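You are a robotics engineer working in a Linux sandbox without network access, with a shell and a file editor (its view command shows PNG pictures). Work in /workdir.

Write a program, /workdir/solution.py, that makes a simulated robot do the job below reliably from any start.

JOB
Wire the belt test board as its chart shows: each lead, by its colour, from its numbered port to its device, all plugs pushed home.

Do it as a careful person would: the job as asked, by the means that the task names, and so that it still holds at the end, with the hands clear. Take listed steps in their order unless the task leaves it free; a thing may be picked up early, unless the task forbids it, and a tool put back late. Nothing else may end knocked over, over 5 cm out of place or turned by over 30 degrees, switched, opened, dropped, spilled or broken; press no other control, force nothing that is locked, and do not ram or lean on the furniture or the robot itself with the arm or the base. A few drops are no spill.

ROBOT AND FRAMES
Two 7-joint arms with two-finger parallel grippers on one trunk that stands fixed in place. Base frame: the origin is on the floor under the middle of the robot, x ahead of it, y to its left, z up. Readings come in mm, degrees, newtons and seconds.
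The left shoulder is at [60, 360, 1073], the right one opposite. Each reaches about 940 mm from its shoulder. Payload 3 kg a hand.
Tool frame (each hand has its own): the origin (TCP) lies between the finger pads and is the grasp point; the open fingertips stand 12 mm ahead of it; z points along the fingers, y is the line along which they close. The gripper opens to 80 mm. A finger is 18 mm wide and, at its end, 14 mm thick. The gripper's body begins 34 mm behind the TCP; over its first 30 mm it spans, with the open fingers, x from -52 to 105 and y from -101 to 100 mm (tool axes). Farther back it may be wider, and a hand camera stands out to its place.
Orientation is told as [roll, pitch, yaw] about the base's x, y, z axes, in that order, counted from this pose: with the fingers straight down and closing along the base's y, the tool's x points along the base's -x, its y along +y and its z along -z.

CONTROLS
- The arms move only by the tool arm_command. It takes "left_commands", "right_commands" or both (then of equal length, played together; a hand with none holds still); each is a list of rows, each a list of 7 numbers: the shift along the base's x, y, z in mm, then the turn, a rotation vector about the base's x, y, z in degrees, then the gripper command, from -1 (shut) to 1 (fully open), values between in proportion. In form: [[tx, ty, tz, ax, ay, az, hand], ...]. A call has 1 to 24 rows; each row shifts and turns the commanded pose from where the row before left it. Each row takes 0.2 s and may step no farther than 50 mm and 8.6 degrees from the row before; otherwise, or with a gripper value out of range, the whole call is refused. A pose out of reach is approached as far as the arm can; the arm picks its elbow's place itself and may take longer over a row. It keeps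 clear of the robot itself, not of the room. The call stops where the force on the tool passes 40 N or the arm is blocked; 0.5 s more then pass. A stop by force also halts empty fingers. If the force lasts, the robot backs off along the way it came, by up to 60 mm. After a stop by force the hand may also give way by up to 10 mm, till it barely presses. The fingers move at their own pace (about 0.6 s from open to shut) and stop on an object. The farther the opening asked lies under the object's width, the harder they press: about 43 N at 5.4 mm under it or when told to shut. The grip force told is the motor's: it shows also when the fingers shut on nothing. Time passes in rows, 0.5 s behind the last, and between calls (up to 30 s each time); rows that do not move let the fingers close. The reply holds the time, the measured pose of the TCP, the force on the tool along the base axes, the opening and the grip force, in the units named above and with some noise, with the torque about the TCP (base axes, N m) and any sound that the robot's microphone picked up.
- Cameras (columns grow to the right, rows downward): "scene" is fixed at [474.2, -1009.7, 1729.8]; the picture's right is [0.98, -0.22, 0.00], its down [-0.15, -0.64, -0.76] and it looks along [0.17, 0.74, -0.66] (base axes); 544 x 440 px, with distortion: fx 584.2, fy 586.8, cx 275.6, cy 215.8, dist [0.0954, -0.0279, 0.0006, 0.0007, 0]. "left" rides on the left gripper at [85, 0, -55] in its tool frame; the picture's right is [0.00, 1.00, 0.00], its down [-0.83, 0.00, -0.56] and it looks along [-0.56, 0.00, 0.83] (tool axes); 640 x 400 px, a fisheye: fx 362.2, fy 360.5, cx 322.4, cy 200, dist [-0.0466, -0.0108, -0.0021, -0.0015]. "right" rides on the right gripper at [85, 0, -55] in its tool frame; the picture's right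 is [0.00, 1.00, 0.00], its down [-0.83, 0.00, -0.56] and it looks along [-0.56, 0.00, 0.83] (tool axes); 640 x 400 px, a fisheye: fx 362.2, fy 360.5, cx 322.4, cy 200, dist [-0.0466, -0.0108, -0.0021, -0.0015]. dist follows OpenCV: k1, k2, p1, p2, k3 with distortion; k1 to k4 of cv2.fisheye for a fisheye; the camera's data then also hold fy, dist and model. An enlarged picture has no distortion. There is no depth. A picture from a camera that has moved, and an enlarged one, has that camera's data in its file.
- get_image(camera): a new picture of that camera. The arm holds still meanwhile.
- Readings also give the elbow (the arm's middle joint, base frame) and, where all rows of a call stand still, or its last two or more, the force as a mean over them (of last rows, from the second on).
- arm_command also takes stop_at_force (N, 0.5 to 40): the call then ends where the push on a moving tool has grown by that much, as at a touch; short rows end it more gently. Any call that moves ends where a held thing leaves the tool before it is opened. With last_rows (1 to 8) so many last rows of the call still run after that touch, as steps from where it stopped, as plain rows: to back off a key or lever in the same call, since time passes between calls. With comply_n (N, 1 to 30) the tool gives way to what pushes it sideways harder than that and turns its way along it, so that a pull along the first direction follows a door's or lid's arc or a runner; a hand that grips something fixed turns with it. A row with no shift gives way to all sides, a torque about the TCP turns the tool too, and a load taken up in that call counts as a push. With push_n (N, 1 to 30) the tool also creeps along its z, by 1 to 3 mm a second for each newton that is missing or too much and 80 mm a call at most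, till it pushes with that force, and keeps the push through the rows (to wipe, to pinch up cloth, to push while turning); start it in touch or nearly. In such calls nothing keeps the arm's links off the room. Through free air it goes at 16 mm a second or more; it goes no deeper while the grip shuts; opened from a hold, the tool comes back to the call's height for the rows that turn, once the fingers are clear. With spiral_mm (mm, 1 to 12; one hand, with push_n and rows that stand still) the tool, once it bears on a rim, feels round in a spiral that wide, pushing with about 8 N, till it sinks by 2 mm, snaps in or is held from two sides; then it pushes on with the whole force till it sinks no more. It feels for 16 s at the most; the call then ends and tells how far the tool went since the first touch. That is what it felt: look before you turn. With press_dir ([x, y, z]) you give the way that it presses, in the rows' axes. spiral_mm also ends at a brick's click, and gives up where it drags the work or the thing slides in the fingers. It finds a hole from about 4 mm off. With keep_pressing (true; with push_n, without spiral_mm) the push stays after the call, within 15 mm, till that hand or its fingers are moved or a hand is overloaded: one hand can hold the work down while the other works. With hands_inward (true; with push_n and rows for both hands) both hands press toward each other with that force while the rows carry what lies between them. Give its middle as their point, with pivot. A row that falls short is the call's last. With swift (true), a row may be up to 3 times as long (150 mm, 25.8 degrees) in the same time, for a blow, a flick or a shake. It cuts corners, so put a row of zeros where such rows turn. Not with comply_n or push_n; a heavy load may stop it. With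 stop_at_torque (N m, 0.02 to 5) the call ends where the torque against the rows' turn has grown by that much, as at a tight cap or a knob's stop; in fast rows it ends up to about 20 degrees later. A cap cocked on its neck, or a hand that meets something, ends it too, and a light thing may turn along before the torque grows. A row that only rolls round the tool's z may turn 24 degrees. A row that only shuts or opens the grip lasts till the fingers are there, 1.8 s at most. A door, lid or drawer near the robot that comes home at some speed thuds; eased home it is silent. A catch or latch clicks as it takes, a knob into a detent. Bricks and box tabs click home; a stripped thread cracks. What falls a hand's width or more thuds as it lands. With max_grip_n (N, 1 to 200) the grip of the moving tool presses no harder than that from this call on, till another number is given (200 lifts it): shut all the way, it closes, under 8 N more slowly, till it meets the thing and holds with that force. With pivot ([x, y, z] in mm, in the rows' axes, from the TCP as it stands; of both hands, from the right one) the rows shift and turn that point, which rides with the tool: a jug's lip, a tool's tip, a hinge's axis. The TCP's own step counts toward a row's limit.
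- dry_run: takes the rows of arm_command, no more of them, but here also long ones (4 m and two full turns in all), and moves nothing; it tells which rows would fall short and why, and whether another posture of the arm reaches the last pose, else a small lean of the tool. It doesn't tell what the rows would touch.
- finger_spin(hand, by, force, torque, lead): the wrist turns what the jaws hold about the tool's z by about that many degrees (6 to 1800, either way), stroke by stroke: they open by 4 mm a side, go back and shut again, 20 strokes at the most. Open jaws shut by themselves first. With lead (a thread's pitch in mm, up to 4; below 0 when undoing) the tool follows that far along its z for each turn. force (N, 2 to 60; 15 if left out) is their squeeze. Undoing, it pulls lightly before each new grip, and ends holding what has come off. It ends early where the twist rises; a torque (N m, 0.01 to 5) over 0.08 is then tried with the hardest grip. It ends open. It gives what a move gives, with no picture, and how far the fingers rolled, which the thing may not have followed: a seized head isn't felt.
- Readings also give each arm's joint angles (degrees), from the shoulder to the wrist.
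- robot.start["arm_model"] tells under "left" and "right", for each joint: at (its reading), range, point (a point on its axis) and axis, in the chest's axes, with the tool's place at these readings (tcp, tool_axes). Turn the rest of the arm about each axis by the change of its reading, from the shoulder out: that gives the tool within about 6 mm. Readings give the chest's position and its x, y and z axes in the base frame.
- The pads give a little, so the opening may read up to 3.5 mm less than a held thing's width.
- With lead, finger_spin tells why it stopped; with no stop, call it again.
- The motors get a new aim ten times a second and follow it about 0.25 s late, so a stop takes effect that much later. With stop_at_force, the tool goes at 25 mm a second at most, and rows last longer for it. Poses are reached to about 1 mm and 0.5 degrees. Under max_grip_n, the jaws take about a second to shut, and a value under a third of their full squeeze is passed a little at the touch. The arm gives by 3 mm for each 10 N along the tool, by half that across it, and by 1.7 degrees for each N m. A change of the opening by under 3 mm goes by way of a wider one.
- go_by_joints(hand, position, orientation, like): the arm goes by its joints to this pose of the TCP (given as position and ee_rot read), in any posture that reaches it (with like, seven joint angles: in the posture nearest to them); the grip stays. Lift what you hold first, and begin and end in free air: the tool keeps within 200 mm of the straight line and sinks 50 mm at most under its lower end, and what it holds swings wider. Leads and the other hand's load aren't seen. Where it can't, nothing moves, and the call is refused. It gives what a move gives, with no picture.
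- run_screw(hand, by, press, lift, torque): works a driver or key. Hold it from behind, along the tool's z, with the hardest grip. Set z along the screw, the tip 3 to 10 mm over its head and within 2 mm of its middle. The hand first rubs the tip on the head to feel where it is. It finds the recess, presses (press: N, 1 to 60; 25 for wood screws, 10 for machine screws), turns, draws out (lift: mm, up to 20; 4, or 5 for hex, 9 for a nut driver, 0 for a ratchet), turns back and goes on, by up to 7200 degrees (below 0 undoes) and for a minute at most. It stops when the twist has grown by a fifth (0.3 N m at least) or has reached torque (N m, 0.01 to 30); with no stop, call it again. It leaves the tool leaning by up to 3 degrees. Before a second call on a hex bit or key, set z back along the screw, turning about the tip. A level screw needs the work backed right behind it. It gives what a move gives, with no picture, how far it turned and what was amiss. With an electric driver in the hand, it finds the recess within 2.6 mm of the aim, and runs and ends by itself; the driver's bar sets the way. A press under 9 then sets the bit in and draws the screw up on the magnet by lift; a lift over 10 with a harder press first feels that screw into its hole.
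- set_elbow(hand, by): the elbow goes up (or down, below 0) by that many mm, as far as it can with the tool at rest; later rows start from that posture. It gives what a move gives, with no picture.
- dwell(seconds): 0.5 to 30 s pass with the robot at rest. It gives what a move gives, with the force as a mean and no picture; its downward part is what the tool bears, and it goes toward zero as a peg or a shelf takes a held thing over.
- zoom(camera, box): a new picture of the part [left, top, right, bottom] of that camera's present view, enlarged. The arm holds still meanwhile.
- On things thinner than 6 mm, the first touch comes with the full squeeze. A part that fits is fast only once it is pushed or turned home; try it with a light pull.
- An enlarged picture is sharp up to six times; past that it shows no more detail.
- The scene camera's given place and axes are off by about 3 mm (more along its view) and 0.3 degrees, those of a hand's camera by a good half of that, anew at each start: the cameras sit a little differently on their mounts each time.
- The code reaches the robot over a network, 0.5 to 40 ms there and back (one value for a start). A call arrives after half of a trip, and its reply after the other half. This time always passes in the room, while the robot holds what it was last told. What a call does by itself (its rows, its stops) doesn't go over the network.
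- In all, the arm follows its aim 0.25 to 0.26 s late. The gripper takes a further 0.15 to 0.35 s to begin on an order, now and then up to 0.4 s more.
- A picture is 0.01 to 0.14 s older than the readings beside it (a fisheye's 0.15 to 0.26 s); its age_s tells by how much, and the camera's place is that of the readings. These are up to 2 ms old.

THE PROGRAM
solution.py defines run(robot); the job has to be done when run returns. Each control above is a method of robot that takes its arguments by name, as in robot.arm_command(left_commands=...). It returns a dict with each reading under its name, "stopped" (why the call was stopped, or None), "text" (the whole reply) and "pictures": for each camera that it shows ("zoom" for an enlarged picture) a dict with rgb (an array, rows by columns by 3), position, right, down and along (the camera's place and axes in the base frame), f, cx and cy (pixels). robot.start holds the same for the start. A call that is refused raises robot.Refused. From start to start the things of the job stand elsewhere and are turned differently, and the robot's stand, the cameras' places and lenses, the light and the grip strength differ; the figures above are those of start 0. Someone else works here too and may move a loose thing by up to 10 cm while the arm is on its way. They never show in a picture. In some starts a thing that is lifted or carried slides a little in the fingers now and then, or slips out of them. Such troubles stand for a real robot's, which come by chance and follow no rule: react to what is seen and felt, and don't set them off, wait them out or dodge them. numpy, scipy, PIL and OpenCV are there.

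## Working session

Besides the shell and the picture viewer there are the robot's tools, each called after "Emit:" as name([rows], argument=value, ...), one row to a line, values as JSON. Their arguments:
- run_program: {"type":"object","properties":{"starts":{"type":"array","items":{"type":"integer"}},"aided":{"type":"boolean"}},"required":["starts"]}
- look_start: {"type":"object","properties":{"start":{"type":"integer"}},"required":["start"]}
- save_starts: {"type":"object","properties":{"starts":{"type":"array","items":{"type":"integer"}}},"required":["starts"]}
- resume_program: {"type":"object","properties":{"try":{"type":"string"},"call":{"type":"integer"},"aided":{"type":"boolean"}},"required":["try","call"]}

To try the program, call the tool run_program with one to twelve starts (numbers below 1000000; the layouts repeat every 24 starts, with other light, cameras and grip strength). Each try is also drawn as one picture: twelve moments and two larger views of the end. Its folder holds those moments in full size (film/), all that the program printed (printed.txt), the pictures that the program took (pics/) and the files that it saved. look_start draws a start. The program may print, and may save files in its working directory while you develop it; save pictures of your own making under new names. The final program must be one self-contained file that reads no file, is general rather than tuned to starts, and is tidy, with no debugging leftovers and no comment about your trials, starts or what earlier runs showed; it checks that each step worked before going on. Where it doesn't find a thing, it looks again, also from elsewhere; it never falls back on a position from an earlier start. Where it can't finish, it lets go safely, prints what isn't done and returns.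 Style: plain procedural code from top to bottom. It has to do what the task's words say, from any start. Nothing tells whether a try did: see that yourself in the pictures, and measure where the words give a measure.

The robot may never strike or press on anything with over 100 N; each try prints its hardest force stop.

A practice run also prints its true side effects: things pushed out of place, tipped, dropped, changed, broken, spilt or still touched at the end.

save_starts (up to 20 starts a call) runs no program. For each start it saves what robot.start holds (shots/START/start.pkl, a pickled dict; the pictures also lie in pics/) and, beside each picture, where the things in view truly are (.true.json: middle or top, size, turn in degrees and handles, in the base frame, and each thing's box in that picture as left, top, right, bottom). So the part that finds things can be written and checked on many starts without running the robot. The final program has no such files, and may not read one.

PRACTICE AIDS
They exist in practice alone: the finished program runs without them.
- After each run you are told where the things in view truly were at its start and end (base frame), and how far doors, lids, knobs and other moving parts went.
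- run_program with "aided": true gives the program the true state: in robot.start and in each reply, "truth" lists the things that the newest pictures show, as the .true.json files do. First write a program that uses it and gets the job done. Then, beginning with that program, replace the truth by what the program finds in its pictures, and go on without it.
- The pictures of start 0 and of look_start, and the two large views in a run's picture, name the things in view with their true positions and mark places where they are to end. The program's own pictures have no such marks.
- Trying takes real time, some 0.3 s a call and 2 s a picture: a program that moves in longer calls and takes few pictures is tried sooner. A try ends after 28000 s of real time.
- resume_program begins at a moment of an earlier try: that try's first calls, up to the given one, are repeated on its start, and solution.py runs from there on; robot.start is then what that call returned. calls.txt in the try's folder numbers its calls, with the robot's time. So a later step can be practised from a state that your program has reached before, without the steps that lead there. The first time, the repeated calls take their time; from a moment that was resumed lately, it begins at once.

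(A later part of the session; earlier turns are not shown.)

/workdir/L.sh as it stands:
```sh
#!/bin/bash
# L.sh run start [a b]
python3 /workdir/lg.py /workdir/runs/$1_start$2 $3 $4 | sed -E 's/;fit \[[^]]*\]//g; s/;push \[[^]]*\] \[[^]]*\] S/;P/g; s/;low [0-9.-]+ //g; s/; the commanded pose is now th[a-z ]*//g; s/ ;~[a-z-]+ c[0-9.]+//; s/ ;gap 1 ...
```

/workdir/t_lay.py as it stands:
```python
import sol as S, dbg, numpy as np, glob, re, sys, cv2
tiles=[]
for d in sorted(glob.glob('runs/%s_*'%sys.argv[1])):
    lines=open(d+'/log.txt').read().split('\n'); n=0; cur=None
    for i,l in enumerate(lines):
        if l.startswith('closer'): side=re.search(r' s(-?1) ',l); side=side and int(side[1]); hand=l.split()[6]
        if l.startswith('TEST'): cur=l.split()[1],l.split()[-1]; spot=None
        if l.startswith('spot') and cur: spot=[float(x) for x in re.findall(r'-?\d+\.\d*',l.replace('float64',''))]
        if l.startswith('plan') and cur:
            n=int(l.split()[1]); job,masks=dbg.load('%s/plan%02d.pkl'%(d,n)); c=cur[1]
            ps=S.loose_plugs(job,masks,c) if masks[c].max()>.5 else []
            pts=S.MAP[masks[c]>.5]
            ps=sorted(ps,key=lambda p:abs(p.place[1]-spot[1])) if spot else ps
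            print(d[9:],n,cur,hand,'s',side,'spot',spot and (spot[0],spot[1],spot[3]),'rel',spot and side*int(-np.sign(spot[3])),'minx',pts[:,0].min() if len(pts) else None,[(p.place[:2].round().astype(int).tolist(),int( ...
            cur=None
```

View /workdir/v/a.png

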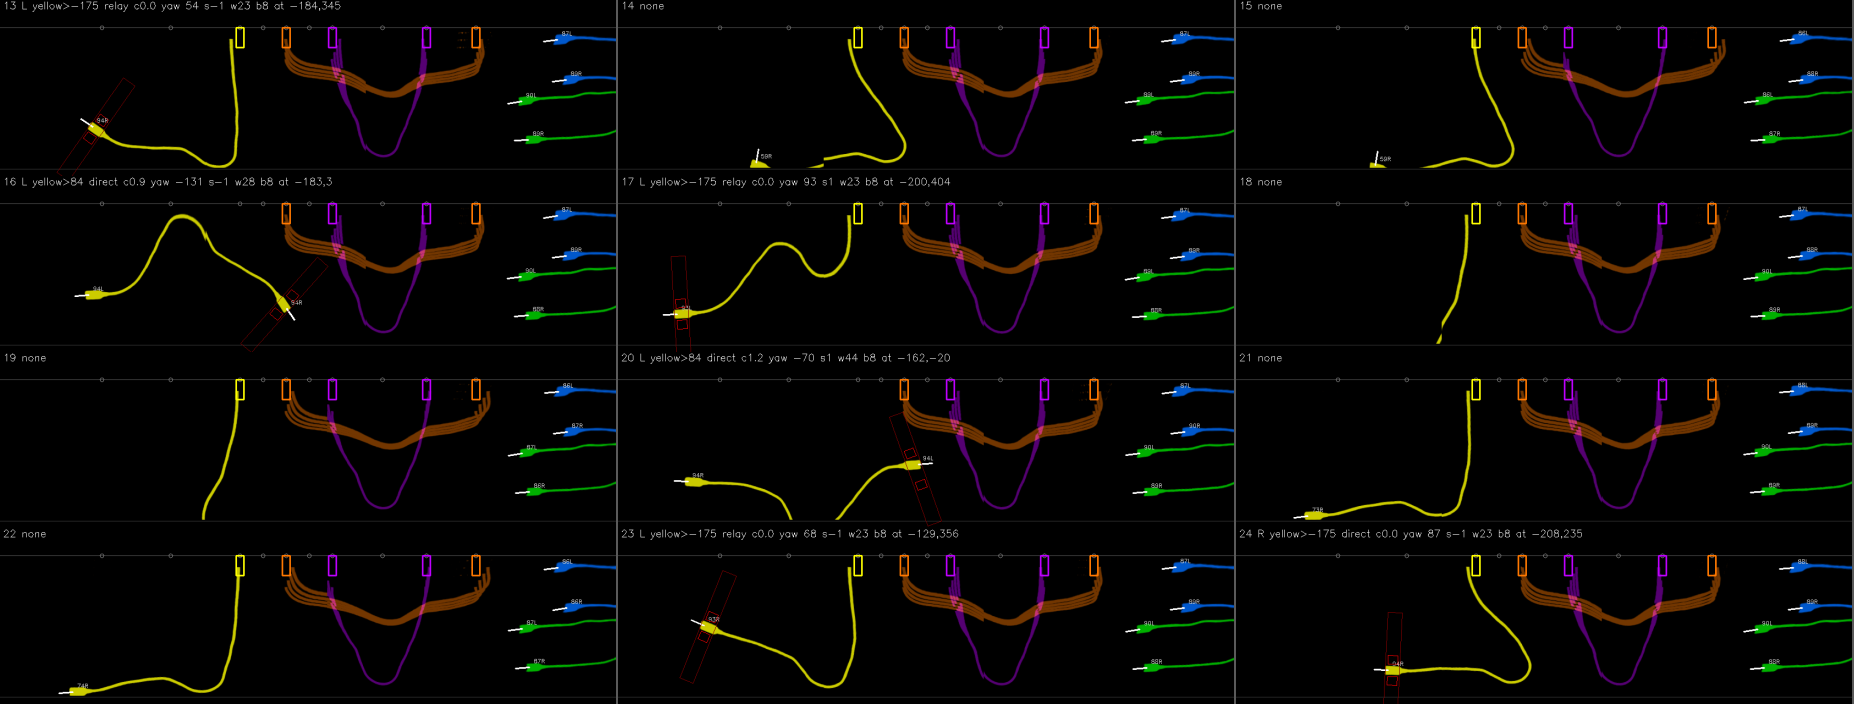

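```bash
cd /workdir && for r in 025 026 028 034 035; do for d in runs/${r}_*; do s=${d##*start}; W=260 ./L.sh $r $s | grep " relay " | grep -v natural | sed -E "s/;ELBOW[^;]*//g; s/;unwind[^;>]*//g; s/^/$r $s /" ; done; done | cut -c1-130 | awk '{print}' | sort -k6,6 | head -80
```

```text
025 24 18 t=860 R blue>210 relay c1.2 yaw -56 s1 w44 at -139,-370 >-160,128,75
025 25 16 t=760 R blue>210 relay c0.4 yaw -53 s1 w28 at -145,-414 >-160,128,75
025 26 23 t=995 R blue>210 relay c0.4 yaw -65 s1 w28 at -156,-378 >-160,272,75 ;STOP n552 in row 1 (right hand): the force on the 
025 29 19 t=949 R blue>210 relay c0.4 yaw -91 s1 w28 at -142,-394 >-160,128,75
025 30 13 t=671 R blue>210 relay c0.4 yaw -58 s1 w28 at -153,-381 >-160,208,75
025 33 26 t=1134 R blue>210 relay c0.0 yaw -76 s1 w23 at -131,-411 >-136,192,75
025 35 23 t=1041 R blue>210 relay c0.0 yaw -82 s1 w23 at -152,-418 >-160,272,75
025 35 24 t=1083 R blue>210 relay c4.4 yaw 127 s-1 w52 b4 at -168,247 ;~none
025 35 25 t=1101 R blue>210 relay c8.4 yaw 128 s-1 w52 b4 at -169,246 ;~none N N ;anew blue ;tow -342 1.9 False P N ;end 1197.0
025 36 15 t=719 R blue>210 relay c0.4 yaw -49 s1 w28 at -130,-356 >-136,192,75
025 38 19 t=1079 R blue>210 relay c0.4 yaw -54 s1 w28 at -143,-413 >-172,144,75
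025 39 22 t=993 R blue>210 relay c0.4 yaw -62 s1 w28 at -154,-378 >-136,192,75
025 40 18 t=849 R blue>210 relay c0.0 yaw -71 s1 w23 at -158,-387 >-136,192,75
025 42 16 t=814 R blue>210 relay c0.4 yaw -94 s1 w28 at -149,-389 >-172,128,75
026 27 15 t=716 R blue>210 relay c0.3 yaw -84 s1 w29 at -167,-388 >-184,-144,-90
026 28 23 t=1031 R blue>210 relay c0.0 yaw -85 s1 w23 at -153,-405 >-184,144,75
026 31 31 t=1159 R blue>210 relay c0.0 yaw -82 s1 w23 at -168,-389 >-172,272,75
026 32 16 t=722 R blue>210 relay c0.7 yaw -56 s1 w34 at -151,-394 >-184,144,75
026 41 19 t=865 R blue>210 relay c0.0 yaw -82 s1 w23 at -210,-374 >-160,208,75
026 43 19 t=997 R blue>210 relay c0.0 yaw -79 s1 w23 at -164,-397 >-160,128,75
026 44 17 t=764 R blue>210 relay c1.2 yaw -61 s1 w44 at -156,-382 >-184,144,75
026 45 23 t=974 R blue>210 relay c0.3 yaw -76 s1 w29 at -161,-382 >-160,208,75
026 46 17 t=810 R blue>210 relay c0.0 yaw -90 s1 w23 at -172,-398 >-160,128,75
026 47 28 t=1170 R blue>210 relay c0.0 yaw -92 s1 w23 at -205,-412 >-160,272,75
026 60 23 t=1078 R blue>210 relay c0.0 yaw -74 s1 w23 at -181,-366 >-160,128,75
028 52 23 t=1027 R blue>210 relay c0.4 yaw -92 s1 w28 at -139,-387 >-184,144,75
028 54 24 t=1164 R blue>210 relay c0.0 yaw -81 s1 w23 at -167,-391 >-172,272,75
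028 55 12 t=587 R blue>210 relay c1.4 yaw -37 s1 w36 at -120,-375 >-160,208,75
028 59 20 t=949 R blue>210 relay c0.0 yaw -82 s1 w23 at -176,-387 >-172,272,75
028 62 17 t=820 R blue>210 relay c0.0 yaw -60 s1 w23 at -144,-363 >-160,128,75
028 63 14 t=652 R blue>210 relay c2.4 yaw -51 s-1 w28 b4 at -103,-445 >-160,208,75
028 64 16 t=836 R blue>210 relay c0.0 yaw -69 s1 w23 at -158,-368 >-160,272,75
028 65 16 t=717 R blue>210 relay c0.4 yaw -65 s1 w28 at -157,-344 >-160,208,75
028 66 21 t=988 R blue>210 relay c0.4 yaw -92 s1 w28 at -146,-392 >-172,128,75
028 69 21 t=960 R blue>210 relay c0.0 yaw -85 s1 w23 at -176,-376 >-160,144,75
028 71 16 t=748 R blue>210 relay c0.0 yaw -82 s1 w23 at -188,-397 >-160,208,75
028 84 18 t=875 R blue>210 relay c0.4 yaw -86 s1 w28 at -127,-394 >-172,144,75
034 100 17 t=776 R blue>210 relay c0.0 yaw -79 s1 w23 at -170,-383 >-172,144,75
034 102 17 t=793 R blue>210 relay c0.0 yaw -74 s1 w23 at -167,-377 >-160,272,75 
034 103 20 t=971 R blue>210 relay c0.0 yaw -79 s1 w23 at -174,-393 >-172,272,75 
034 104 19 t=862 R blue>210 relay c0.0 yaw -81 s1 w23 at -169,-393 >-184,-144,-90
034 107 16 t=750 R blue>210 relay c0.3 yaw -77 s1 w29 at -163,-399 >-172,272,75 
034 108 20 t=885 R blue>210 relay c0.3 yaw -69 s1 w29 at -159,-360 >-172,144,75 
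034 112 22 t=997 R blue>210 relay c0.0 yaw -74 s1 w23 at -164,-380 >-160,272,75 
034 113 20 t=900 R blue>210 relay c0.4 yaw -89 s1 w28 at -135,-409 >-184,-144,-90
034 114 13 t=644 R blue>210 relay c0.3 yaw -79 s1 w29 at -163,-384 >-172,128,75
034 117 16 t=734 R blue>210 relay c0.0 yaw -85 s1 w23 at -182,-386 >-160,208,75
034 119 21 t=933 R blue>210 relay c0.4 yaw -64 s1 w28 at -158,-402 >-160,272,75 
034 98 16 t=792 R blue>210 relay c0.0 yaw -90 s1 w23 at -212,-439 >-172,272,75
035 100 26 t=1247 R blue>210 relay c0.0 yaw -71 s1 w23 at -156,-402 >-184,-144,-90
035 102 23 t=1207 R blue>210 relay c0.0 yaw -64 s1 w23 at -166,-337 >-172,272,75
035 104 21 t=1075 R blue>210 relay c0.0 yaw -71 s1 w23 at -178,-352 >-184,-144,-90
035 113 30 t=1517 R blue>210 relay c0.0 yaw -71 s1 w23 at -169,-386 >-148,208,75
035 119 26 t=1222 R blue>210 relay c0.0 yaw -68 s1 w23 at -171,-366 >-160,272,75
035 18 12 t=665 R blue>210 relay c0.0 yaw -73 s1 w23 at -173,-362 >-172,128,75
035 42 16 t=847 R blue>210 relay c3.3 yaw -98 s1 w70 at -130,-379 >-172,128,75
035 66 15 t=802 R blue>210 relay c0.0 yaw -73 s-1 w23 at -191,-405 >-172,128,75
035 77 22 t=1107 R blue>210 relay c0.4 yaw -56 s1 w28 at -155,-379 >-196,-224,-90
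035 107 21 t=1086 R blue>211 relay c0.0 yaw -73 s1 w23 at -160,-382 >-124,192,60
025 24 12 t=621 R green>335 relay c0.0 yaw -85 s1 w23 at -170,-328 >-160,208,75
025 25 12 t=586 R green>335 relay c0.5 yaw -86 s1 w28 at -136,-315 ;~none
025 25 13 t=601 R green>335 relay c3.7 yaw -55 s1 w44 at -143,-319 >-160,208,75
025 26 20 t=856 R green>335 relay c0.4 yaw -84 s1 w28 at -147,-311 >-160,272,75
025 29 16 t=804 R green>335 relay c0.4 yaw -56 s1 w28 at -151,-302 >-160,160,75
025 30 18 t=877 R green>335 relay c0.4 yaw -60 s1 w28 at -142,-340 >-160,272,75
025 35 19 t=845 R green>335 relay c0.0 yaw -80 s1 w23 at -162,-315 >-160,272,75
025 38 16 t=918 R green>335 relay c1.4 yaw -36 s1 w36 at -137,-294 >-160,224,75
025 40 15 t=712 R green>335 relay c0.0 yaw -66 s-1 w23 at -143,-353 >-160,272,75
026 27 12 t=578 R green>335 relay c0.0 yaw -68 s1 w23 at -160,-295 >-160,208,75
026 31 12 t=591 R green>335 relay c0.4 yaw -60 s1 w28 at -155,-312 >-160,272,75
026 32 13 t=582 R green>335 relay c0.3 yaw -79 s1 w29 at -157,-333 >-160,224,75
026 34 18 t=812 R green>335 relay c0.4 yaw -89 s1 w28 at -148,-314 >-184,-256,-90
026 41 27 t=1198 R green>335 relay c0.0 yaw -85 s1 w23 at -170,-326 >-172,192,75
026 43 12 t=706 R green>335 relay c0.7 yaw -45 s1 w34 at -141,-299 >-160,208,75
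026 44 11 t=533 R green>335 relay c0.0 yaw -79 s1 w23 at -195,-331 >-160,208,75
026 46 14 t=649 R green>335 relay c1.2 yaw -58 s1 w44 at -154,-298 >-160,224,75
026 47 22 t=938 R green>335 relay c1.2 yaw -89 s1 w28 b4 at -147,-300 >-160,272,75
026 60 20 t=933 R green>335 relay c0.4 yaw -61 s1 w28 at -151,-315 >-160,208,75
028 52 20 t=893 R green>335 relay c7.8 yaw -105 s1 w44 b4 at -123,-382 >-160,208,75
028 54 20 t=984 R green>335 relay c0.0 yaw -79 s1 w23 at -166,-322 >-160,272,75
```

Emit:
run_program(starts=[114,18,42,66,100,102,107,113,117,119,104,77], aided=true)

```text
start 114: the program ran to its end; ended at 1231 s after 617 calls; force stops 0; side effects: none; picture: runs/037_start114/film.png
truly, at the start (base frame, mm): yellow lead middle [692.0, 475.0, 743.0]; yellow plug middle [674.0, 333.0, 747.0], turned 3.0 degrees; yellow plug middle [721.0, 335.0, 747.0], turned -178.0 degrees; green lead middle [692.0, -325.0, 744.0]; green plug middle [696.0, -182.0, 747.0], turned 169.0 degrees; green plug middle [743.0, -191.0, 747.0], turned 169.0 degrees; orange lead middle [620.0, 504.0, 743.0]; orange plug middle [582.0, 366.0, 747.0], turned -5.0 degrees; orange plug middle [629.0, 361.0, 747.0], turned 174.0 degrees; blue lead middle [684.0, -221.0, 743.0]; blue plug middle [679.0, -78.0, 747.0], turned 172.0 degrees; blue plug middle [727.0, -84.0, 747.0], turned 171.0 degrees; purple lead middle [676.0, 155.0, 743.0]; purple plug middle [575.0, 53.0, 747.0], turned -35.0 degrees; purple plug middle [614.0, 25.0, 747.0], turned 144.0 degrees
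truly, at the end (base frame, mm): yellow lead middle [672.0, 54.0, 771.0]; yellow plug middle [770.0, 184.0, 792.0], turned 90.0 degrees; yellow plug middle [770.0, -75.0, 792.0], turned 91.0 degrees; green lead middle [658.0, 279.0, 765.0]; green plug middle [771.0, 435.0, 792.0], turned 93.0 degrees; green plug middle [770.0, 142.0, 792.0], turned -90.0 degrees; orange lead middle [682.0, -72.0, 777.0]; orange plug middle [770.0, 100.0, 792.0], turned -91.0 degrees; orange plug middle [770.0, -245.0, 792.0], turned -90.0 degrees; blue lead middle [671.0, 185.0, 778.0]; blue plug middle [770.0, 58.0, 792.0], turned -90.0 degrees; blue plug middle [770.0, 310.0, 792.0], turned -89.0 degrees; purple lead middle [638.0, -65.0, 764.0]; purple plug middle [770.0, -155.0, 792.0], turned -93.0 degrees; purple plug middle [770.0, 16.0, 792.0], turned 91.0 degrees
All leads are wired as the chart shows, and all plugs were seen to be home.
end 1230.9 turns 19

start 18: the program ran to its end; ended at 1220 s after 625 calls; force stops 0; side effects: none; picture: runs/037_start18/film.png
truly, at the start (base frame, mm): yellow lead middle [692.0, 475.0, 743.0]; yellow plug middle [674.0, 333.0, 747.0], turned 3.0 degrees; yellow plug middle [721.0, 335.0, 747.0], turned -178.0 degrees; green lead middle [692.0, -325.0, 744.0]; green plug middle [696.0, -182.0, 747.0], turned 169.0 degrees; green plug middle [743.0, -191.0, 747.0], turned 169.0 degrees; orange lead middle [620.0, 504.0, 743.0]; orange plug middle [582.0, 366.0, 747.0], turned -5.0 degrees; orange plug middle [629.0, 361.0, 747.0], turned 174.0 degrees; blue lead middle [684.0, -221.0, 743.0]; blue plug middle [679.0, -78.0, 747.0], turned 172.0 degrees; blue plug middle [727.0, -84.0, 747.0], turned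 171.0 degrees; purple lead middle [676.0, 155.0, 743.0]; purple plug middle [575.0, 53.0, 747.0], turned -35.0 degrees; purple plug middle [614.0, 25.0, 747.0], turned 144.0 degrees
truly, at the end (base frame, mm): yellow lead middle [672.0, 54.0, 773.0]; yellow plug middle [770.0, 184.0, 792.0], turned 91.0 degrees; yellow plug middle [770.0, -75.0, 792.0], turned 89.0 degrees; green lead middle [660.0, 288.0, 778.0]; green plug middle [770.0, 142.0, 792.0], turned -88.0 degrees; green plug middle [770.0, 435.0, 792.0], turned 91.0 degrees; orange lead middle [680.0, -73.0, 774.0]; orange plug middle [770.0, 100.0, 792.0], turned -91.0 degrees; orange plug middle [770.0, -244.0, 791.0], turned -99.0 degrees; blue lead middle [648.0, 181.0, 765.0]; blue plug middle [770.0, 309.0, 792.0], turned -85.0 degrees; blue plug middle [770.0, 58.0, 792.0], turned 89.0 degrees; purple lead middle [638.0, -69.0, 762.0]; purple plug middle [770.0, -155.0, 792.0], turned -92.0 degrees; purple plug middle [770.0, 16.0, 792.0], turned -149.0 degrees
All leads are wired as the chart shows, and all plugs were seen to be home.
end 1220.4 turns 22

start 42: the program ran to its end; ended at 1221 s after 629 calls; force stops 0; side effects: none; picture: runs/037_start42/film.png
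truly, at the start (base frame, mm): yellow lead middle [692.0, 475.0, 743.0]; yellow plug middle [674.0, 333.0, 747.0], turned 3.0 degrees; yellow plug middle [721.0, 335.0, 747.0], turned -178.0 degrees; green lead middle [692.0, -325.0, 744.0]; green plug middle [696.0, -182.0, 747.0], turned 169.0 degrees; green plug middle [743.0, -191.0, 747.0], turned 169.0 degrees; orange lead middle [620.0, 504.0, 743.0]; orange plug middle [582.0, 366.0, 747.0], turned -5.0 degrees; orange plug middle [629.0, 361.0, 747.0], turned 174.0 degrees; blue lead middle [684.0, -221.0, 743.0]; blue plug middle [679.0, -78.0, 747.0], turned 172.0 degrees; blue plug middle [727.0, -84.0, 747.0], turned 171.0 degrees; purple lead middle [676.0, 155.0, 743.0]; purple plug middle [575.0, 53.0, 747.0], turned -35.0 degrees; purple plug middle [614.0, 25.0, 747.0], turned 144.0 degrees
truly, at the end (base frame, mm): yellow lead middle [671.0, 55.0, 772.0]; yellow plug middle [770.0, 184.0, 792.0], turned 110.0 degrees; yellow plug middle [770.0, -75.0, 792.0], turned 91.0 degrees; green lead middle [657.0, 279.0, 765.0]; green plug middle [770.0, 435.0, 792.0], turned -92.0 degrees; green plug middle [770.0, 142.0, 792.0], turned -89.0 degrees; orange lead middle [681.0, -72.0, 775.0]; orange plug middle [770.0, 100.0, 792.0], turned -93.0 degrees; orange plug middle [770.0, -245.0, 791.0], turned -95.0 degrees; blue lead middle [669.0, 189.0, 780.0]; blue plug middle [770.0, 58.0, 792.0], turned -86.0 degrees; blue plug middle [770.0, 310.0, 792.0], turned 86.0 degrees; purple lead middle [638.0, -66.0, 763.0]; purple plug middle [770.0, -155.0, 792.0], turned -141.0 degrees; purple plug middle [770.0, 16.0, 792.0], turned 110.0 degrees
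All leads are wired as the chart shows, and all plugs were seen to be home.
end 1220.6 turns 20

start 66: the program ran to its end; ended at 1138 s after 610 calls; force stops 0; side effects: none; picture: runs/037_start66/film.png
truly, at the start (base frame, mm): yellow lead middle [692.0, 475.0, 743.0]; yellow plug middle [674.0, 333.0, 747.0], turned 3.0 degrees; yellow plug middle [721.0, 335.0, 747.0], turned -178.0 degrees; green lead middle [692.0, -325.0, 744.0]; green plug middle [696.0, -182.0, 747.0], turned 169.0 degrees; green plug middle [743.0, -191.0, 747.0], turned 169.0 degrees; orange lead middle [620.0, 504.0, 743.0]; orange plug middle [582.0, 366.0, 747.0], turned -5.0 degrees; orange plug middle [629.0, 361.0, 747.0], turned 174.0 degrees; blue lead middle [684.0, -221.0, 743.0]; blue plug middle [679.0, -78.0, 747.0], turned 172.0 degrees; blue plug middle [727.0, -84.0, 747.0], turned 171.0 degrees; purple lead middle [676.0, 155.0, 743.0]; purple plug middle [575.0, 53.0, 747.0], turned -35.0 degrees; purple plug middle [614.0, 25.0, 747.0], turned 144.0 degrees
truly, at the end (base frame, mm): yellow lead middle [672.0, 54.0, 771.0]; yellow plug middle [770.0, 184.0, 792.0], turned 91.0 degrees; yellow plug middle [770.0, -75.0, 792.0], turned 90.0 degrees; green lead middle [655.0, 291.0, 791.0]; green plug middle [770.0, 142.0, 791.0], turned 77.0 degrees; green plug middle [770.0, 435.0, 792.0], turned -91.0 degrees; orange lead middle [682.0, -71.0, 777.0]; orange plug middle [770.0, 100.0, 792.0], turned -91.0 degrees; orange plug middle [770.0, -245.0, 792.0], turned -91.0 degrees; blue lead middle [659.0, 184.0, 778.0]; blue plug middle [770.0, 58.0, 792.0], turned 94.0 degrees; blue plug middle [770.0, 310.0, 792.0], turned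 -88.0 degrees; purple lead middle [638.0, -68.0, 764.0]; purple plug middle [770.0, -155.0, 792.0], turned -91.0 degrees; purple plug middle [770.0, 16.0, 792.0], turned 92.0 degrees
All leads are wired as the chart shows, and all plugs were seen to be home.
end 1138.2 turns 19

start 100: the program ran to its end; ended at 979 s after 511 calls; force stops 0; side effects: wi orange lead a on the floor; wi orange lead b on the floor; picture: runs/037_start100/film.png
truly, at the start (base frame, mm): yellow lead middle [751.0, 321.0, 743.0]; yellow plug middle [691.0, 206.0, 747.0], turned -37.0 degrees; yellow plug middle [729.0, 177.0, 747.0], turned 142.0 degrees; green lead middle [633.0, -388.0, 744.0]; green plug middle [576.0, -253.0, 747.0], turned 15.0 degrees; green plug middle [618.0, -248.0, 747.0], turned 15.0 degrees; orange lead middle [620.0, 319.0, 743.0]; orange plug middle [573.0, 184.0, 747.0], turned -9.0 degrees; orange plug middle [620.0, 176.0, 747.0], turned 170.0 degrees; blue lead middle [685.0, -391.0, 744.0]; blue plug middle [673.0, -250.0, 747.0], turned 175.0 degrees; blue plug middle [721.0, -251.0, 747.0], turned 175.0 degrees; purple lead middle [644.0, 82.0, 743.0]; purple plug middle [649.0, -53.0, 747.0], turned 18.0 degrees; purple plug middle [695.0, -39.0, 747.0], turned -163.0 degrees
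truly, at the end (base frame, mm): yellow lead middle [675.0, -42.0, 772.0]; yellow plug middle [770.0, 84.0, 792.0], turned 90.0 degrees; yellow plug middle [770.0, -175.0, 792.0], turned 89.0 degrees; green lead middle [666.0, 188.0, 775.0]; green plug middle [770.0, 42.0, 792.0], turned 89.0 degrees; green plug middle [770.0, 335.0, 792.0], turned -91.0 degrees; orange lead middle [398.0, 268.0, 3.0]; orange plug middle [573.0, 277.0, 8.0], turned 106.0 degrees; orange plug middle [435.0, 421.0, 8.0], turned -45.0 degrees; blue lead middle [662.0, 84.0, 779.0]; blue plug middle [770.0, -42.0, 792.0], turned -88.0 degrees; blue plug middle [770.0, 210.0, 792.0], turned 89.0 degrees; purple lead middle [731.0, -211.0, 764.0]; purple plug middle [770.0, -84.0, 792.0], turned 91.0 degrees; purple plug middle [770.0, -255.0, 792.0], turned 89.0 degrees
Stopped: no loose plug could be found and reached
Not done: 2 of the orange lead's plugs.
end 979.0 turns 23

start 102: the program ran to its end; ended at 1236 s after 630 calls; force stops 0; side effects: none; picture: runs/037_start102/film.png
truly, at the start (base frame, mm): yellow lead middle [727.0, 328.0, 743.0]; yellow plug middle [688.0, 190.0, 747.0], turned -6.0 degrees; yellow plug middle [735.0, 184.0, 747.0], turned 173.0 degrees; green lead middle [621.0, -427.0, 743.0]; green plug middle [592.0, -287.0, 747.0], turned 26.0 degrees; green plug middle [640.0, -285.0, 747.0], turned 3.0 degrees; orange lead middle [596.0, 301.0, 743.0]; orange plug middle [577.0, 159.0, 747.0], turned 3.0 degrees; orange plug middle [625.0, 161.0, 747.0], turned -178.0 degrees; blue lead middle [742.0, -420.0, 743.0]; blue plug middle [684.0, -291.0, 747.0], turned -163.0 degrees; blue plug middle [729.0, -276.0, 747.0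], turned -163.0 degrees; purple lead middle [672.0, 35.0, 743.0]; purple plug middle [678.0, -108.0, 747.0], turned 12.0 degrees; purple plug middle [724.0, -98.0, 747.0], turned -169.0 degrees
truly, at the end (base frame, mm): yellow lead middle [670.0, -95.0, 771.0]; yellow plug middle [770.0, 34.0, 792.0], turned 91.0 degrees; yellow plug middle [770.0, -225.0, 792.0], turned -91.0 degrees; green lead middle [666.0, 139.0, 776.0]; green plug middle [770.0, -8.0, 792.0], turned -90.0 degrees; green plug middle [770.0, 285.0, 792.0], turned -93.0 degrees; orange lead middle [683.0, -222.0, 777.0]; orange plug middle [770.0, -50.0, 792.0], turned 91.0 degrees; orange plug middle [770.0, -395.0, 792.0], turned -93.0 degrees; blue lead middle [678.0, 61.0, 780.0]; blue plug middle [770.0, -92.0, 792.0], turned 103.0 degrees; blue plug middle [770.0, 160.0, 792.0], turned 94.0 degrees; purple lead middle [681.0, -244.0, 760.0]; purple plug middle [770.0, -134.0, 792.0], turned 91.0 degrees; purple plug middle [770.0, -305.0, 791.0], turned 99.0 degrees
All leads are wired as the chart shows, and all plugs were seen to be home.
end 1236.1 turns 21

start 107: the program ran to its end; ended at 1063 s after 585 calls; force stops 0; side effects: wi orange lead a on the floor; wi orange lead b on the floor; picture: runs/037_start107/film.png
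truly, at the start (base frame, mm): yellow lead middle [756.0, 345.0, 743.0]; yellow plug middle [696.0, 218.0, 747.0], turned -22.0 degrees; yellow plug middle [741.0, 200.0, 747.0], turned 158.0 degrees; green lead middle [628.0, -450.0, 743.0]; green plug middle [582.0, -314.0, 747.0], turned 32.0 degrees; green plug middle [629.0, -307.0, 747.0], turned 10.0 degrees; orange lead middle [627.0, 277.0, 743.0]; orange plug middle [575.0, 144.0, 747.0], turned -11.0 degrees; orange plug middle [621.0, 134.0, 747.0], turned 168.0 degrees; blue lead middle [744.0, -366.0, 743.0]; blue plug middle [701.0, -231.0, 747.0], turned -170.0 degrees; blue plug middle [748.0, -222.0, 747.0], turned -170.0 degrees; purple lead middle [705.0, 62.0, 743.0]; purple plug middle [639.0, -66.0, 747.0], turned -17.0 degrees; purple plug middle [685.0, -80.0, 747.0], turned 162.0 degrees
truly, at the end (base frame, mm): yellow lead middle [674.0, -100.0, 778.0]; yellow plug middle [770.0, 34.0, 792.0], turned 91.0 degrees; yellow plug middle [770.0, -225.0, 792.0], turned 90.0 degrees; green lead middle [655.0, 138.0, 768.0]; green plug middle [770.0, 285.0, 792.0], turned 101.0 degrees; green plug middle [770.0, -8.0, 792.0], turned 85.0 degrees; orange lead middle [469.0, 216.0, 3.0]; orange plug middle [602.0, 291.0, 8.0], turned 153.0 degrees; orange plug middle [413.0, 389.0, 8.0], turned 4.0 degrees; blue lead middle [660.0, 34.0, 777.0]; blue plug middle [770.0, -92.0, 792.0], turned 91.0 degrees; blue plug middle [770.0, 160.0, 792.0], turned -90.0 degrees; purple lead middle [638.0, -216.0, 765.0]; purple plug middle [770.0, -305.0, 792.0], turned 91.0 degrees; purple plug middle [770.0, -134.0, 792.0], turned 92.0 degrees
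Stopped: no loose plug could be found and reached
Not done: 2 of the orange lead's plugs.
end 1063.0 turns 25

start 113: the program ran to its end; ended at 3443 s after 1896 calls; force stops 16, the hardest at 46 N; side effects: none; picture: runs/037_start113/film.png
truly, at the start (base frame, mm): yellow lead middle [762.0, 388.0, 743.0]; yellow plug middle [699.0, 272.0, 747.0], turned -34.0 degrees; yellow plug middle [738.0, 244.0, 747.0], turned 145.0 degrees; green lead middle [610.0, -329.0, 743.0]; green plug middle [568.0, -192.0, 747.0], turned 31.0 degrees; green plug middle [616.0, -186.0, 747.0], turned 8.0 degrees; orange lead middle [686.0, 241.0, 743.0]; orange plug middle [697.0, 150.0, 747.0], turned -33.0 degrees; orange plug middle [737.0, 123.0, 747.0], turned 146.0 degrees; blue lead middle [740.0, -364.0, 743.0]; blue plug middle [677.0, -239.0, 747.0], turned -157.0 degrees; blue plug middle [721.0, -220.0, 747.0], turned -158.0 degrees; purple lead middle [611.0, 67.0, 743.0]; purple plug middle [573.0, -71.0, 747.0], turned -5.0 degrees; purple plug middle [620.0, -76.0, 747.0], turned 174.0 degrees
truly, at the end (base frame, mm): yellow lead middle [659.0, -31.0, 772.0]; yellow plug middle [770.0, -174.0, 792.0], turned 88.0 degrees; yellow plug middle [770.0, 84.0, 791.0], turned 86.0 degrees; green lead middle [644.0, 57.0, 769.0]; green plug middle [770.0, 42.0, 792.0], turned -89.0 degrees; green plug middle [745.0, 113.0, 748.0], turned -89.0 degrees; orange lead middle [724.0, -186.0, 767.0]; orange plug middle [770.0, 0.0, 792.0], turned 92.0 degrees; orange plug middle [770.0, -345.0, 792.0], turned 90.0 degrees; blue lead middle [665.0, 78.0, 774.0]; blue plug middle [770.0, -42.0, 792.0], turned 88.0 degrees; blue plug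 middle [770.0, 210.0, 792.0], turned -84.0 degrees; purple lead middle [645.0, -187.0, 773.0]; purple plug middle [770.0, -84.0, 792.0], turned 95.0 degrees; purple plug middle [770.0, -255.0, 792.0], turned 87.0 degrees
Stopped: not all plugs could be brought home
Not done: 1 of the green lead's plugs.
end 3442.5 turns 66

start 117: the program ran to its end; ended at 1003 s after 551 calls; force stops 0; side effects: none; picture: runs/037_start117/film.png
truly, at the start (base frame, mm): yellow lead middle [736.0, 263.0, 743.0]; yellow plug middle [685.0, 131.0, 747.0], turned -14.0 degrees; yellow plug middle [731.0, 119.0, 747.0], turned 166.0 degrees; green lead middle [703.0, -260.0, 743.0]; green plug middle [702.0, -116.0, 747.0], turned 170.0 degrees; green plug middle [749.0, -124.0, 747.0], turned -9.0 degrees; orange lead middle [584.0, 378.0, 743.0]; orange plug middle [573.0, 235.0, 747.0], turned 6.0 degrees; orange plug middle [621.0, 240.0, 747.0], turned -175.0 degrees; blue lead middle [665.0, -336.0, 744.0]; blue plug middle [677.0, -193.0, 747.0], turned -15.0 degrees; blue plug middle [724.0, -206.0, 747.0], turned -14.0 degrees; purple lead middle [643.0, 92.0, 743.0]; purple plug middle [652.0, -52.0, 747.0], turned 14.0 degrees; purple plug middle [699.0, -41.0, 747.0], turned -167.0 degrees
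truly, at the end (base frame, mm): yellow lead middle [668.0, -46.0, 777.0]; yellow plug middle [770.0, 84.0, 792.0], turned 91.0 degrees; yellow plug middle [770.0, -175.0, 792.0], turned 94.0 degrees; green lead middle [657.0, 185.0, 773.0]; green plug middle [770.0, 335.0, 792.0], turned 94.0 degrees; green plug middle [770.0, 42.0, 792.0], turned -95.0 degrees; orange lead middle [682.0, -173.0, 777.0]; orange plug middle [770.0, 0.0, 792.0], turned 92.0 degrees; orange plug middle [770.0, -345.0, 792.0], turned 91.0 degrees; blue plug middle [709.0, -615.0, 765.0], turned 107.0 degrees; purple lead middle [638.0, -167.0, 765.0]; purple plug middle [770.0, -255.0, 792.0], turned -91.0 degrees; purple plug middle [770.0, -84.0, 792.0], turned 92.0 degrees
Stopped: no loose plug could be found and reached
Not done: 2 of the blue lead's plugs.
end 1002.8 turns 24

start 119: the program ran to its end; ended at 1251 s after 644 calls; force stops 0; side effects: none; picture: runs/037_start119/film.png
truly, at the start (base frame, mm): yellow lead middle [741.0, 315.0, 743.0]; yellow plug middle [678.0, 188.0, 747.0], turned -20.0 degrees; yellow plug middle [722.0, 172.0, 747.0], turned 159.0 degrees; green lead middle [561.0, -430.0, 743.0]; green plug middle [572.0, -287.0, 747.0], turned 161.0 degrees; green plug middle [619.0, -299.0, 747.0], turned -14.0 degrees; orange lead middle [612.0, 359.0, 743.0]; orange plug middle [589.0, 218.0, 747.0], turned 1.0 degrees; orange plug middle [636.0, 218.0, 747.0], turned 180.0 degrees; blue lead middle [664.0, -415.0, 743.0]; blue plug middle [670.0, -272.0, 747.0], turned 168.0 degrees; blue plug middle [717.0, -282.0, 747.0], turned 167.0 degrees; purple lead middle [669.0, 74.0, 743.0]; purple plug middle [664.0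, -66.0, 747.0], turned 0.0 degrees; purple plug middle [711.0, -66.0, 747.0], turned 180.0 degrees
truly, at the end (base frame, mm): yellow lead middle [680.0, -117.0, 781.0]; yellow plug middle [770.0, 34.0, 792.0], turned 91.0 degrees; yellow plug middle [770.0, -225.0, 792.0], turned 92.0 degrees; green lead middle [669.0, 140.0, 781.0]; green plug middle [770.0, 285.0, 792.0], turned 90.0 degrees; green plug middle [770.0, -8.0, 792.0], turned -92.0 degrees; orange lead middle [679.0, -224.0, 775.0]; orange plug middle [770.0, -50.0, 792.0], turned 92.0 degrees; orange plug middle [770.0, -395.0, 792.0], turned 91.0 degrees; blue lead middle [668.0, 32.0, 774.0]; blue plug middle [770.0, -92.0, 792.0], turned 89.0 degrees; blue plug middle [770.0, 160.0, 792.0], turned -89.0 degrees; purple lead middle [638.0, -225.0, 764.0]; purple plug middle [770.0, -305.0, 792.0], turned 91.0 degrees; purple plug middle [770.0, -134.0, 792.0], turned 91.0 degrees
All leads are wired as the chart shows, and all plugs were seen to be home.
end 1251.0 turns 24

start 104: the program ran to its end; ended at 1189 s after 637 calls; force stops 0; side effects: none; picture: runs/037_start104/film.png
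truly, at the start (base frame, mm): yellow lead middle [726.0, 345.0, 743.0]; yellow plug middle [678.0, 207.0, 747.0], turned -10.0 degrees; yellow plug middle [706.0, 209.0, 747.0], turned -19.0 degrees; green lead middle [627.0, -323.0, 743.0]; green plug middle [581.0, -188.0, 747.0], turned 18.0 degrees; green plug middle [629.0, -180.0, 747.0], turned 10.0 degrees; orange lead middle [721.0, 242.0, 744.0]; orange plug middle [689.0, 102.0, 747.0], turned 177.0 degrees; orange plug middle [736.0, 99.0, 747.0], turned 176.0 degrees; blue lead middle [729.0, -386.0, 743.0]; blue plug middle [668.0, -256.0, 747.0], turned -165.0 degrees; blue plug middle [715.0, -243.0, 747.0], turned -166.0 degrees; purple lead middle [687.0, 57.0, 743.0]; purple plug middle [701.0, -62.0, 747.0], turned -12.0 degrees; purple plug middle [747.0, -72.0, 747.0], turned 168.0 degrees
truly, at the end (base frame, mm): yellow lead middle [672.0, -46.0, 773.0]; yellow plug middle [770.0, 84.0, 792.0], turned 93.0 degrees; yellow plug middle [770.0, -175.0, 791.0], turned 97.0 degrees; green lead middle [660.0, 185.0, 768.0]; green plug middle [770.0, 335.0, 792.0], turned 90.0 degrees; green plug middle [770.0, 42.0, 792.0], turned 93.0 degrees; orange lead middle [680.0, -174.0, 773.0]; orange plug middle [770.0, 0.0, 791.0], turned -98.0 degrees; orange plug middle [770.0, -345.0, 792.0], turned 107.0 degrees; blue lead middle [663.0, 86.0, 780.0]; blue plug middle [770.0, -42.0, 792.0], turned -88.0 degrees; blue plug middle [770.0, 210.0, 792.0], turned 92.0 degrees; purple lead middle [677.0, -212.0, 763.0]; purple plug middle [770.0, -84.0, 792.0], turned 95.0 degrees; purple plug middle [770.0, -255.0, 792.0], turned 91.0 degrees
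All leads are wired as the chart shows, and all plugs were seen to be home.
end 1188.7 turns 22

start 77: the program ran to its end; ended at 1157 s after 589 calls; force stops 0; side effects: none; picture: runs/037_start77/film.png
truly, at the start (base frame, mm): yellow lead middle [660.0, 402.0, 744.0]; yellow plug middle [674.0, 259.0, 747.0], turned 19.0 degrees; yellow plug middle [723.0, 273.0, 748.0], turned -96.0 degrees; green lead middle [559.0, -317.0, 743.0]; green plug middle [579.0, -175.0, 747.0], turned -18.0 degrees; green plug middle [625.0, -190.0, 747.0], turned -18.0 degrees; orange lead middle [721.0, 319.0, 743.0]; orange plug middle [684.0, 181.0, 747.0], turned 174.0 degrees; orange plug middle [731.0, 176.0, 747.0], turned 174.0 degrees; blue lead middle [700.0, -278.0, 743.0]; blue plug middle [696.0, -135.0, 747.0], turned 172.0 degrees; blue plug middle [743.0, -142.0, 747.0], turned 171.0 degrees; purple lead middle [617.0, 120.0, 743.0]; purple plug middle [635.0, -22.0, 747.0], turned 17.0 degrees; purple plug middle [681.0, -9.0, 747.0], turned -164.0 degrees
truly, at the end (base frame, mm): yellow lead middle [671.0, 6.0, 769.0]; yellow plug middle [770.0, 134.0, 792.0], turned 140.0 degrees; yellow plug middle [770.0, -125.0, 792.0], turned -88.0 degrees; green lead middle [665.0, 238.0, 775.0]; green plug middle [770.0, 92.0, 792.0], turned -88.0 degrees; green plug middle [771.0, 385.0, 792.0], turned -90.0 degrees; orange lead middle [684.0, -123.0, 781.0]; orange plug middle [770.0, 50.0, 792.0], turned 93.0 degrees; orange plug middle [770.0, -295.0, 792.0], turned -91.0 degrees; blue lead middle [663.0, 135.0, 779.0]; blue plug middle [770.0, 8.0, 792.0], turned -26.0 degrees; blue plug middle [770.0, 260.0, 791.0],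 turned 77.0 degrees; purple lead middle [672.0, -142.0, 762.0]; purple plug middle [770.0, -34.0, 792.0], turned 91.0 degrees; purple plug middle [770.0, -205.0, 792.0], turned 91.0 degrees
All leads are wired as the chart shows, and all plugs were seen to be home.
end 1157.1 turns 22
```

```bash
cd /workdir; python3 t_lay.py 037 | sort -k11,11 -s | sed "s/[(),']//g; s/\[//g; s/\]//g; s/\.0//g"; grep "STOP\|HARD" runs/037_*/log.txt | cut -c1-200; grep -h ELBOW runs/037_*/log.txt | awk '{gsub(/[][,]/,""); if ($5>440) print}' | cut -c1-140 | head -30
```

```text
start100 7 at yellow L s 1 spot -172 -48 -90 rel 1 minx -254 -172 -49 -92 -139 344 36
start102 7 at orange L s 1 spot -172 -48 -90 rel 1 minx -254 -172 -53 -90 -113 379 63
start102 11 after yellow L s 1 spot -172 -48 -90 rel 1 minx -254 -170 -51 -84 -130 380 65
start104 8 at orange L s 1 spot -172 -48 -90 rel 1 minx -248 -172 -55 -81 -70 369 60
start104 12 after yellow L s 1 spot -172 -48 -90 rel 1 minx -254 -169 -53 -90 -109 373 65
start107 4 after purple R s 1 spot -160 -384 -90 rel 1 minx -247 -157 -392 -87 -97 36 65
start107 9 at yellow L s 1 spot -172 -48 -90 rel 1 minx -254 -170 -53 -89 -105 359 55
start113 15 after orange L s 1 spot -172 -48 -90 rel 1 minx -254 -173 -51 -90 -127 243 -7
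start113 29 after yellow L s 1 spot -172 -96 -90 rel 1 minx -254 -173 -103 -90 -123 297 47
start114 4 after purple L s 1 spot -160 -80 -90 rel 1 minx -254 -157 -85 -76 -153 331 85
start114 7 at orange L s 1 spot -172 -48 -90 rel 1 minx -224 -176 -51 -90 -85 405 73
start114 11 after yellow L s 1 spot -172 -48 -90 rel 1 minx -254 -168 -50 -87 -116 382 61
start117 5 after purple R s 1 spot -160 -432 -90 rel 1 minx -254 -157 -437 -87 -95 -19 65
start117 8 at orange L s 1 spot -172 -48 -90 rel 1 minx -254 -171 -52 -89 -119 383 69
start117 12 after yellow L s 1 spot -172 -48 -90 rel 1 minx -254 -168 -51 -84 -118 362 61
start119 4 after purple R s 1 spot -172 -384 -90 rel 1 minx -254 -169 -389 -90 -78 10 40
start119 7 at orange L s 1 spot -172 -48 -90 rel 1 minx -254 -171 -53 -87 -118 367 63
start119 11 after yellow L s 1 spot -172 -48 -90 rel 1 minx -254 -169 -53 -85 -122 354 57
start18 4 after purple L s 1 spot -160 -80 -90 rel 1 minx -254 -161 -85 -87 -151 344 87
start18 7 at orange L s 1 spot -172 -48 -90 rel 1 minx -199 -173 -45 -97 -71 425 71
start18 11 after yellow L s 1 spot -172 -48 -90 rel 1 minx -254 -171 -52 -87 -115 365 55
start42 4 after purple L s 1 spot -160 -80 -90 rel 1 minx -254 -155 -85 -84 -120 341 77
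start42 8 at orange L s 1 spot -172 -48 -90 rel 1 minx -254 -173 -52 -87 -130 396 69
start42 12 after yellow L s 1 spot -172 -48 -90 rel 1 minx -254 -171 -50 -87 -98 371 55
start66 4 after purple L s 1 spot -160 -80 -90 rel 1 minx -254 -158 -88 -90 -147 357 92
start66 7 at orange L s 1 spot -172 -48 -90 rel 1 minx -254 -172 -52 -87 -131 369 72
start66 11 after yellow L s 1 spot -172 -48 -90 rel 1 minx -254 -169 -55 -87 -60 328 42
start77 7 at yellow L s 1 spot -172 -48 -90 rel 1 minx -254 -172 -54 -90 -49 324 50
start77 11 after orange L s 1 spot -172 -128 -90 rel 1 minx -254 -169 -134 -85 -98 267 57
start100 3 after purple R s 1 spot -160 0 90 rel -1 minx -173 -165 3 95 -130 -456 -87
start100 12 after green R s -1 spot -172 48 90 rel 1 minx -254 -169 53 85 -102 -373 -60
start100 16 at blue R s -1 spot -172 96 90 rel 1 minx -254 -173 105 82 -115 -327 -65
start102 4 after purple R s 1 spot -160 0 90 rel -1 minx -170 -162 6 105 -124 -434 -100
start102 15 at green R s -1 spot -172 48 90 rel 1 minx -254 -139 49 71 -110 -381 -68
start102 19 after blue R s -1 spot -172 96 90 rel 1 minx -254 -170 103 85 -124 -315 -60
start104 5 after purple R s 1 spot -160 0 90 rel -1 minx -176 -160 -10 90 -168 -407 -122
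start104 16 at green R s -1 spot -172 48 90 rel 1 minx -254 -128 48 71 -144 -397 -69
start104 20 after blue R s -1 spot -184 32 90 rel 1 minx -254 -184 33 87 -119 -404 -65
start107 13 after green R s -1 spot -172 48 90 rel 1 minx -252 -137 54 74 -104 -379 -60
start107 18 at blue R s -1 spot -172 0 90 rel 1 minx -254 -166 4 84 -110 -406 -57
start113 4 after purple R s 1 spot -160 0 90 rel -1 minx -170 -162 5 95 -119 -437 -95
start113 9 at green R s -1 spot -160 48 90 rel 1 minx -245 -160 53 90 -100 -386 -63
start113 19 at blue R s -1 spot -184 0 90 rel 1 minx -222 -179 0 100 -34 -407 -42
start114 14 at blue R s -1 spot -172 48 90 rel 1 minx -254 -170 51 80 -112 -358 -61
start114 18 natural green R s -1 spot -184 48 90 rel 1 minx -194 -187 51 90 -150 -406 -87
start117 16 at green R s -1 spot -172 48 90 rel 1 minx -254 -170 54 66 -78 -361 -60
start119 15 at green R s -1 spot -172 48 90 rel 1 minx -246 -145 63 49 -63 -342 -42
start119 22 after blue R s -1 spot -184 0 90 rel 1 minx -254 -181 7 81 -117 -430 -60
start18 14 at blue R s -1 spot -172 48 90 rel 1 minx -254 -129 47 71 -80 -348 -55
start18 20 natural green R s -1 spot -172 96 90 rel 1 minx -254 -153 95 66 -112 -327 -63
start42 15 at blue R s -1 spot -172 96 90 rel 1 minx -254 -173 101 85 -110 -330 -76
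start42 19 natural green R s 1 spot -184 48 90 rel -1 minx -198 -191 50 90 -107 -436 -76
start66 14 at blue R s -1 spot -172 48 90 rel 1 minx -252 -140 46 76 -105 -383 -58
start66 18 natural green R s -1 spot -184 48 90 rel 1 minx -227 -181 47 92 -35 -369 -49
start77 4 after purple R s 1 spot -160 0 90 rel -1 minx -172 -164 2 97 -133 -441 -93
start77 16 at green R s -1 spot -172 96 90 rel 1 minx -254 -171 101 87 -121 -330 -73
start77 20 after blue R s -1 spot -172 96 90 rel 1 minx -254 -170 100 87 -123 -330 -76
runs/037_start113/log.txt:STOP n426 in row 4 (left hand): the force on the tool passed its limit at 40 N (th [700.0, 278.1, 780.2] [0.1, -9.9, -156.6]
runs/037_start113/log.txt:STOP n575 in row 4 (left hand): the force on the tool passed its limit at 40 N (th [701.2, 278.1, 780.4] [0.0, -10.0, -85.2]
runs/037_start113/log.txt:STOP n588 in row 4 (left hand): the force on the tool passed its limit at 40 N (th [728.2, 317.8, 781.1] [-0.3, -9.9, -103.8]
runs/037_start113/log.txt:STOP n598 in row 8 (left hand): the force on the tool passed its limit at 44 N (th [732.6, 355.0, 856.7] [0.0, -9.7, -95.2]
runs/037_start113/log.txt:STOP n681 in row 1 (left hand): the force on the tool passed its limit at 40 N (th [749.0, 81.1, 798.9] [0.1, 2.7, 0.4]
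runs/037_start113/log.txt:STOP n840 in row 4 (left hand): the force on the tool passed its limit at 40 N (th [714.1, 409.1, 780.1] [-0.1, -10.0, 61.7]
runs/037_start113/log.txt:STOP n900 in row 1 (left hand): the force on the tool passed its limit at 45 N (th [756.2, 81.9, 805.1] [0.2, 2.5, 0.2]
runs/037_start113/log.txt:STOP n905 in row 2 (left hand): the force on the tool passed its limit at 41 N (th [756.6, 82.6, 803.7] [0.0, 2.5, 0.4]
runs/037_start113/log.txt:STOP n1004 in row 1 (left hand): the force on the tool passed its limit at 43 N (th [753.5, 81.9, 797.6] [-0.4, -22.3, 0.1]
runs/037_start113/log.txt:STOP n1140 in row 1 (left hand): the force on the tool passed its limit at 40 N (th [751.5, 81.1, 806.7] [-0.2, -10.0, -0.3]
runs/037_start113/log.txt:STOP n1147 in row 1 (left hand): the force on the tool passed its limit at 45 N (th [754.9, 81.6, 805.8] [-0.2, 3.6, 0.0]
runs/037_start113/log.txt:STOP n1329 in row 1 (left hand): the force on the tool passed its limit at 44 N (th [754.3, 79.4, 804.2] [-0.3, -23.6, -0.1]
runs/037_start113/log.txt:STOP n1440 in row 1 (left hand): the force on the tool passed its limit at 42 N (th [752.9, 81.8, 802.9] [0.3, -1.1, 0.0]
runs/037_start113/log.txt:STOP n1740 in row 1 (right hand): the force on the tool passed its limit at 44 N (t [748.1, 86.0, 803.4] [9.5, -14.7, -2.2]
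runs/037_start113/log.txt:STOP n1780 in row 1 (left hand): the force on the tool passed its limit at 46 N (th [754.8, 82.7, 803.8] [0.0, -0.7, 0.1]
runs/037_start113/log.txt:STOP n1785 in row 2 (left hand): the force on the tool passed its limit at 41 N (th [754.6, 83.0, 802.4] [0.0, 3.1, -0.3]
ELBOW n6 arm_command 262.3 476.7 1300.9 47.7 -372.1 1399.6 684.2 428.3 853.1 -0.1 -15.3 -14.7
ELBOW n8 arm_command 291.6 440.7 1284.3 47.7 -372.1 1399.6 701.0 298.1 852.0 0.0 -10.0 -34.8
ELBOW n6 arm_command 264.2 479.6 1300.1 48.2 -375.7 1399.0 682.5 430.5 852.2 -0.2 -15.1 -14.9
ELBOW n8 arm_command 293.2 441.6 1285.9 49.3 -378.3 1398.7 699.7 298.7 853.0 0.3 -10.2 -35.0
ELBOW n6 arm_command 266.0 460.0 1305.9 45.3 -383.3 1400.3 684.2 427.7 854.3 -0.1 -15.2 -14.5
ELBOW n6 arm_command 260.9 472.4 1303.6 50.6 -371.3 1399.4 684.6 428.5 853.6 0.3 -15.4 -14.8
```

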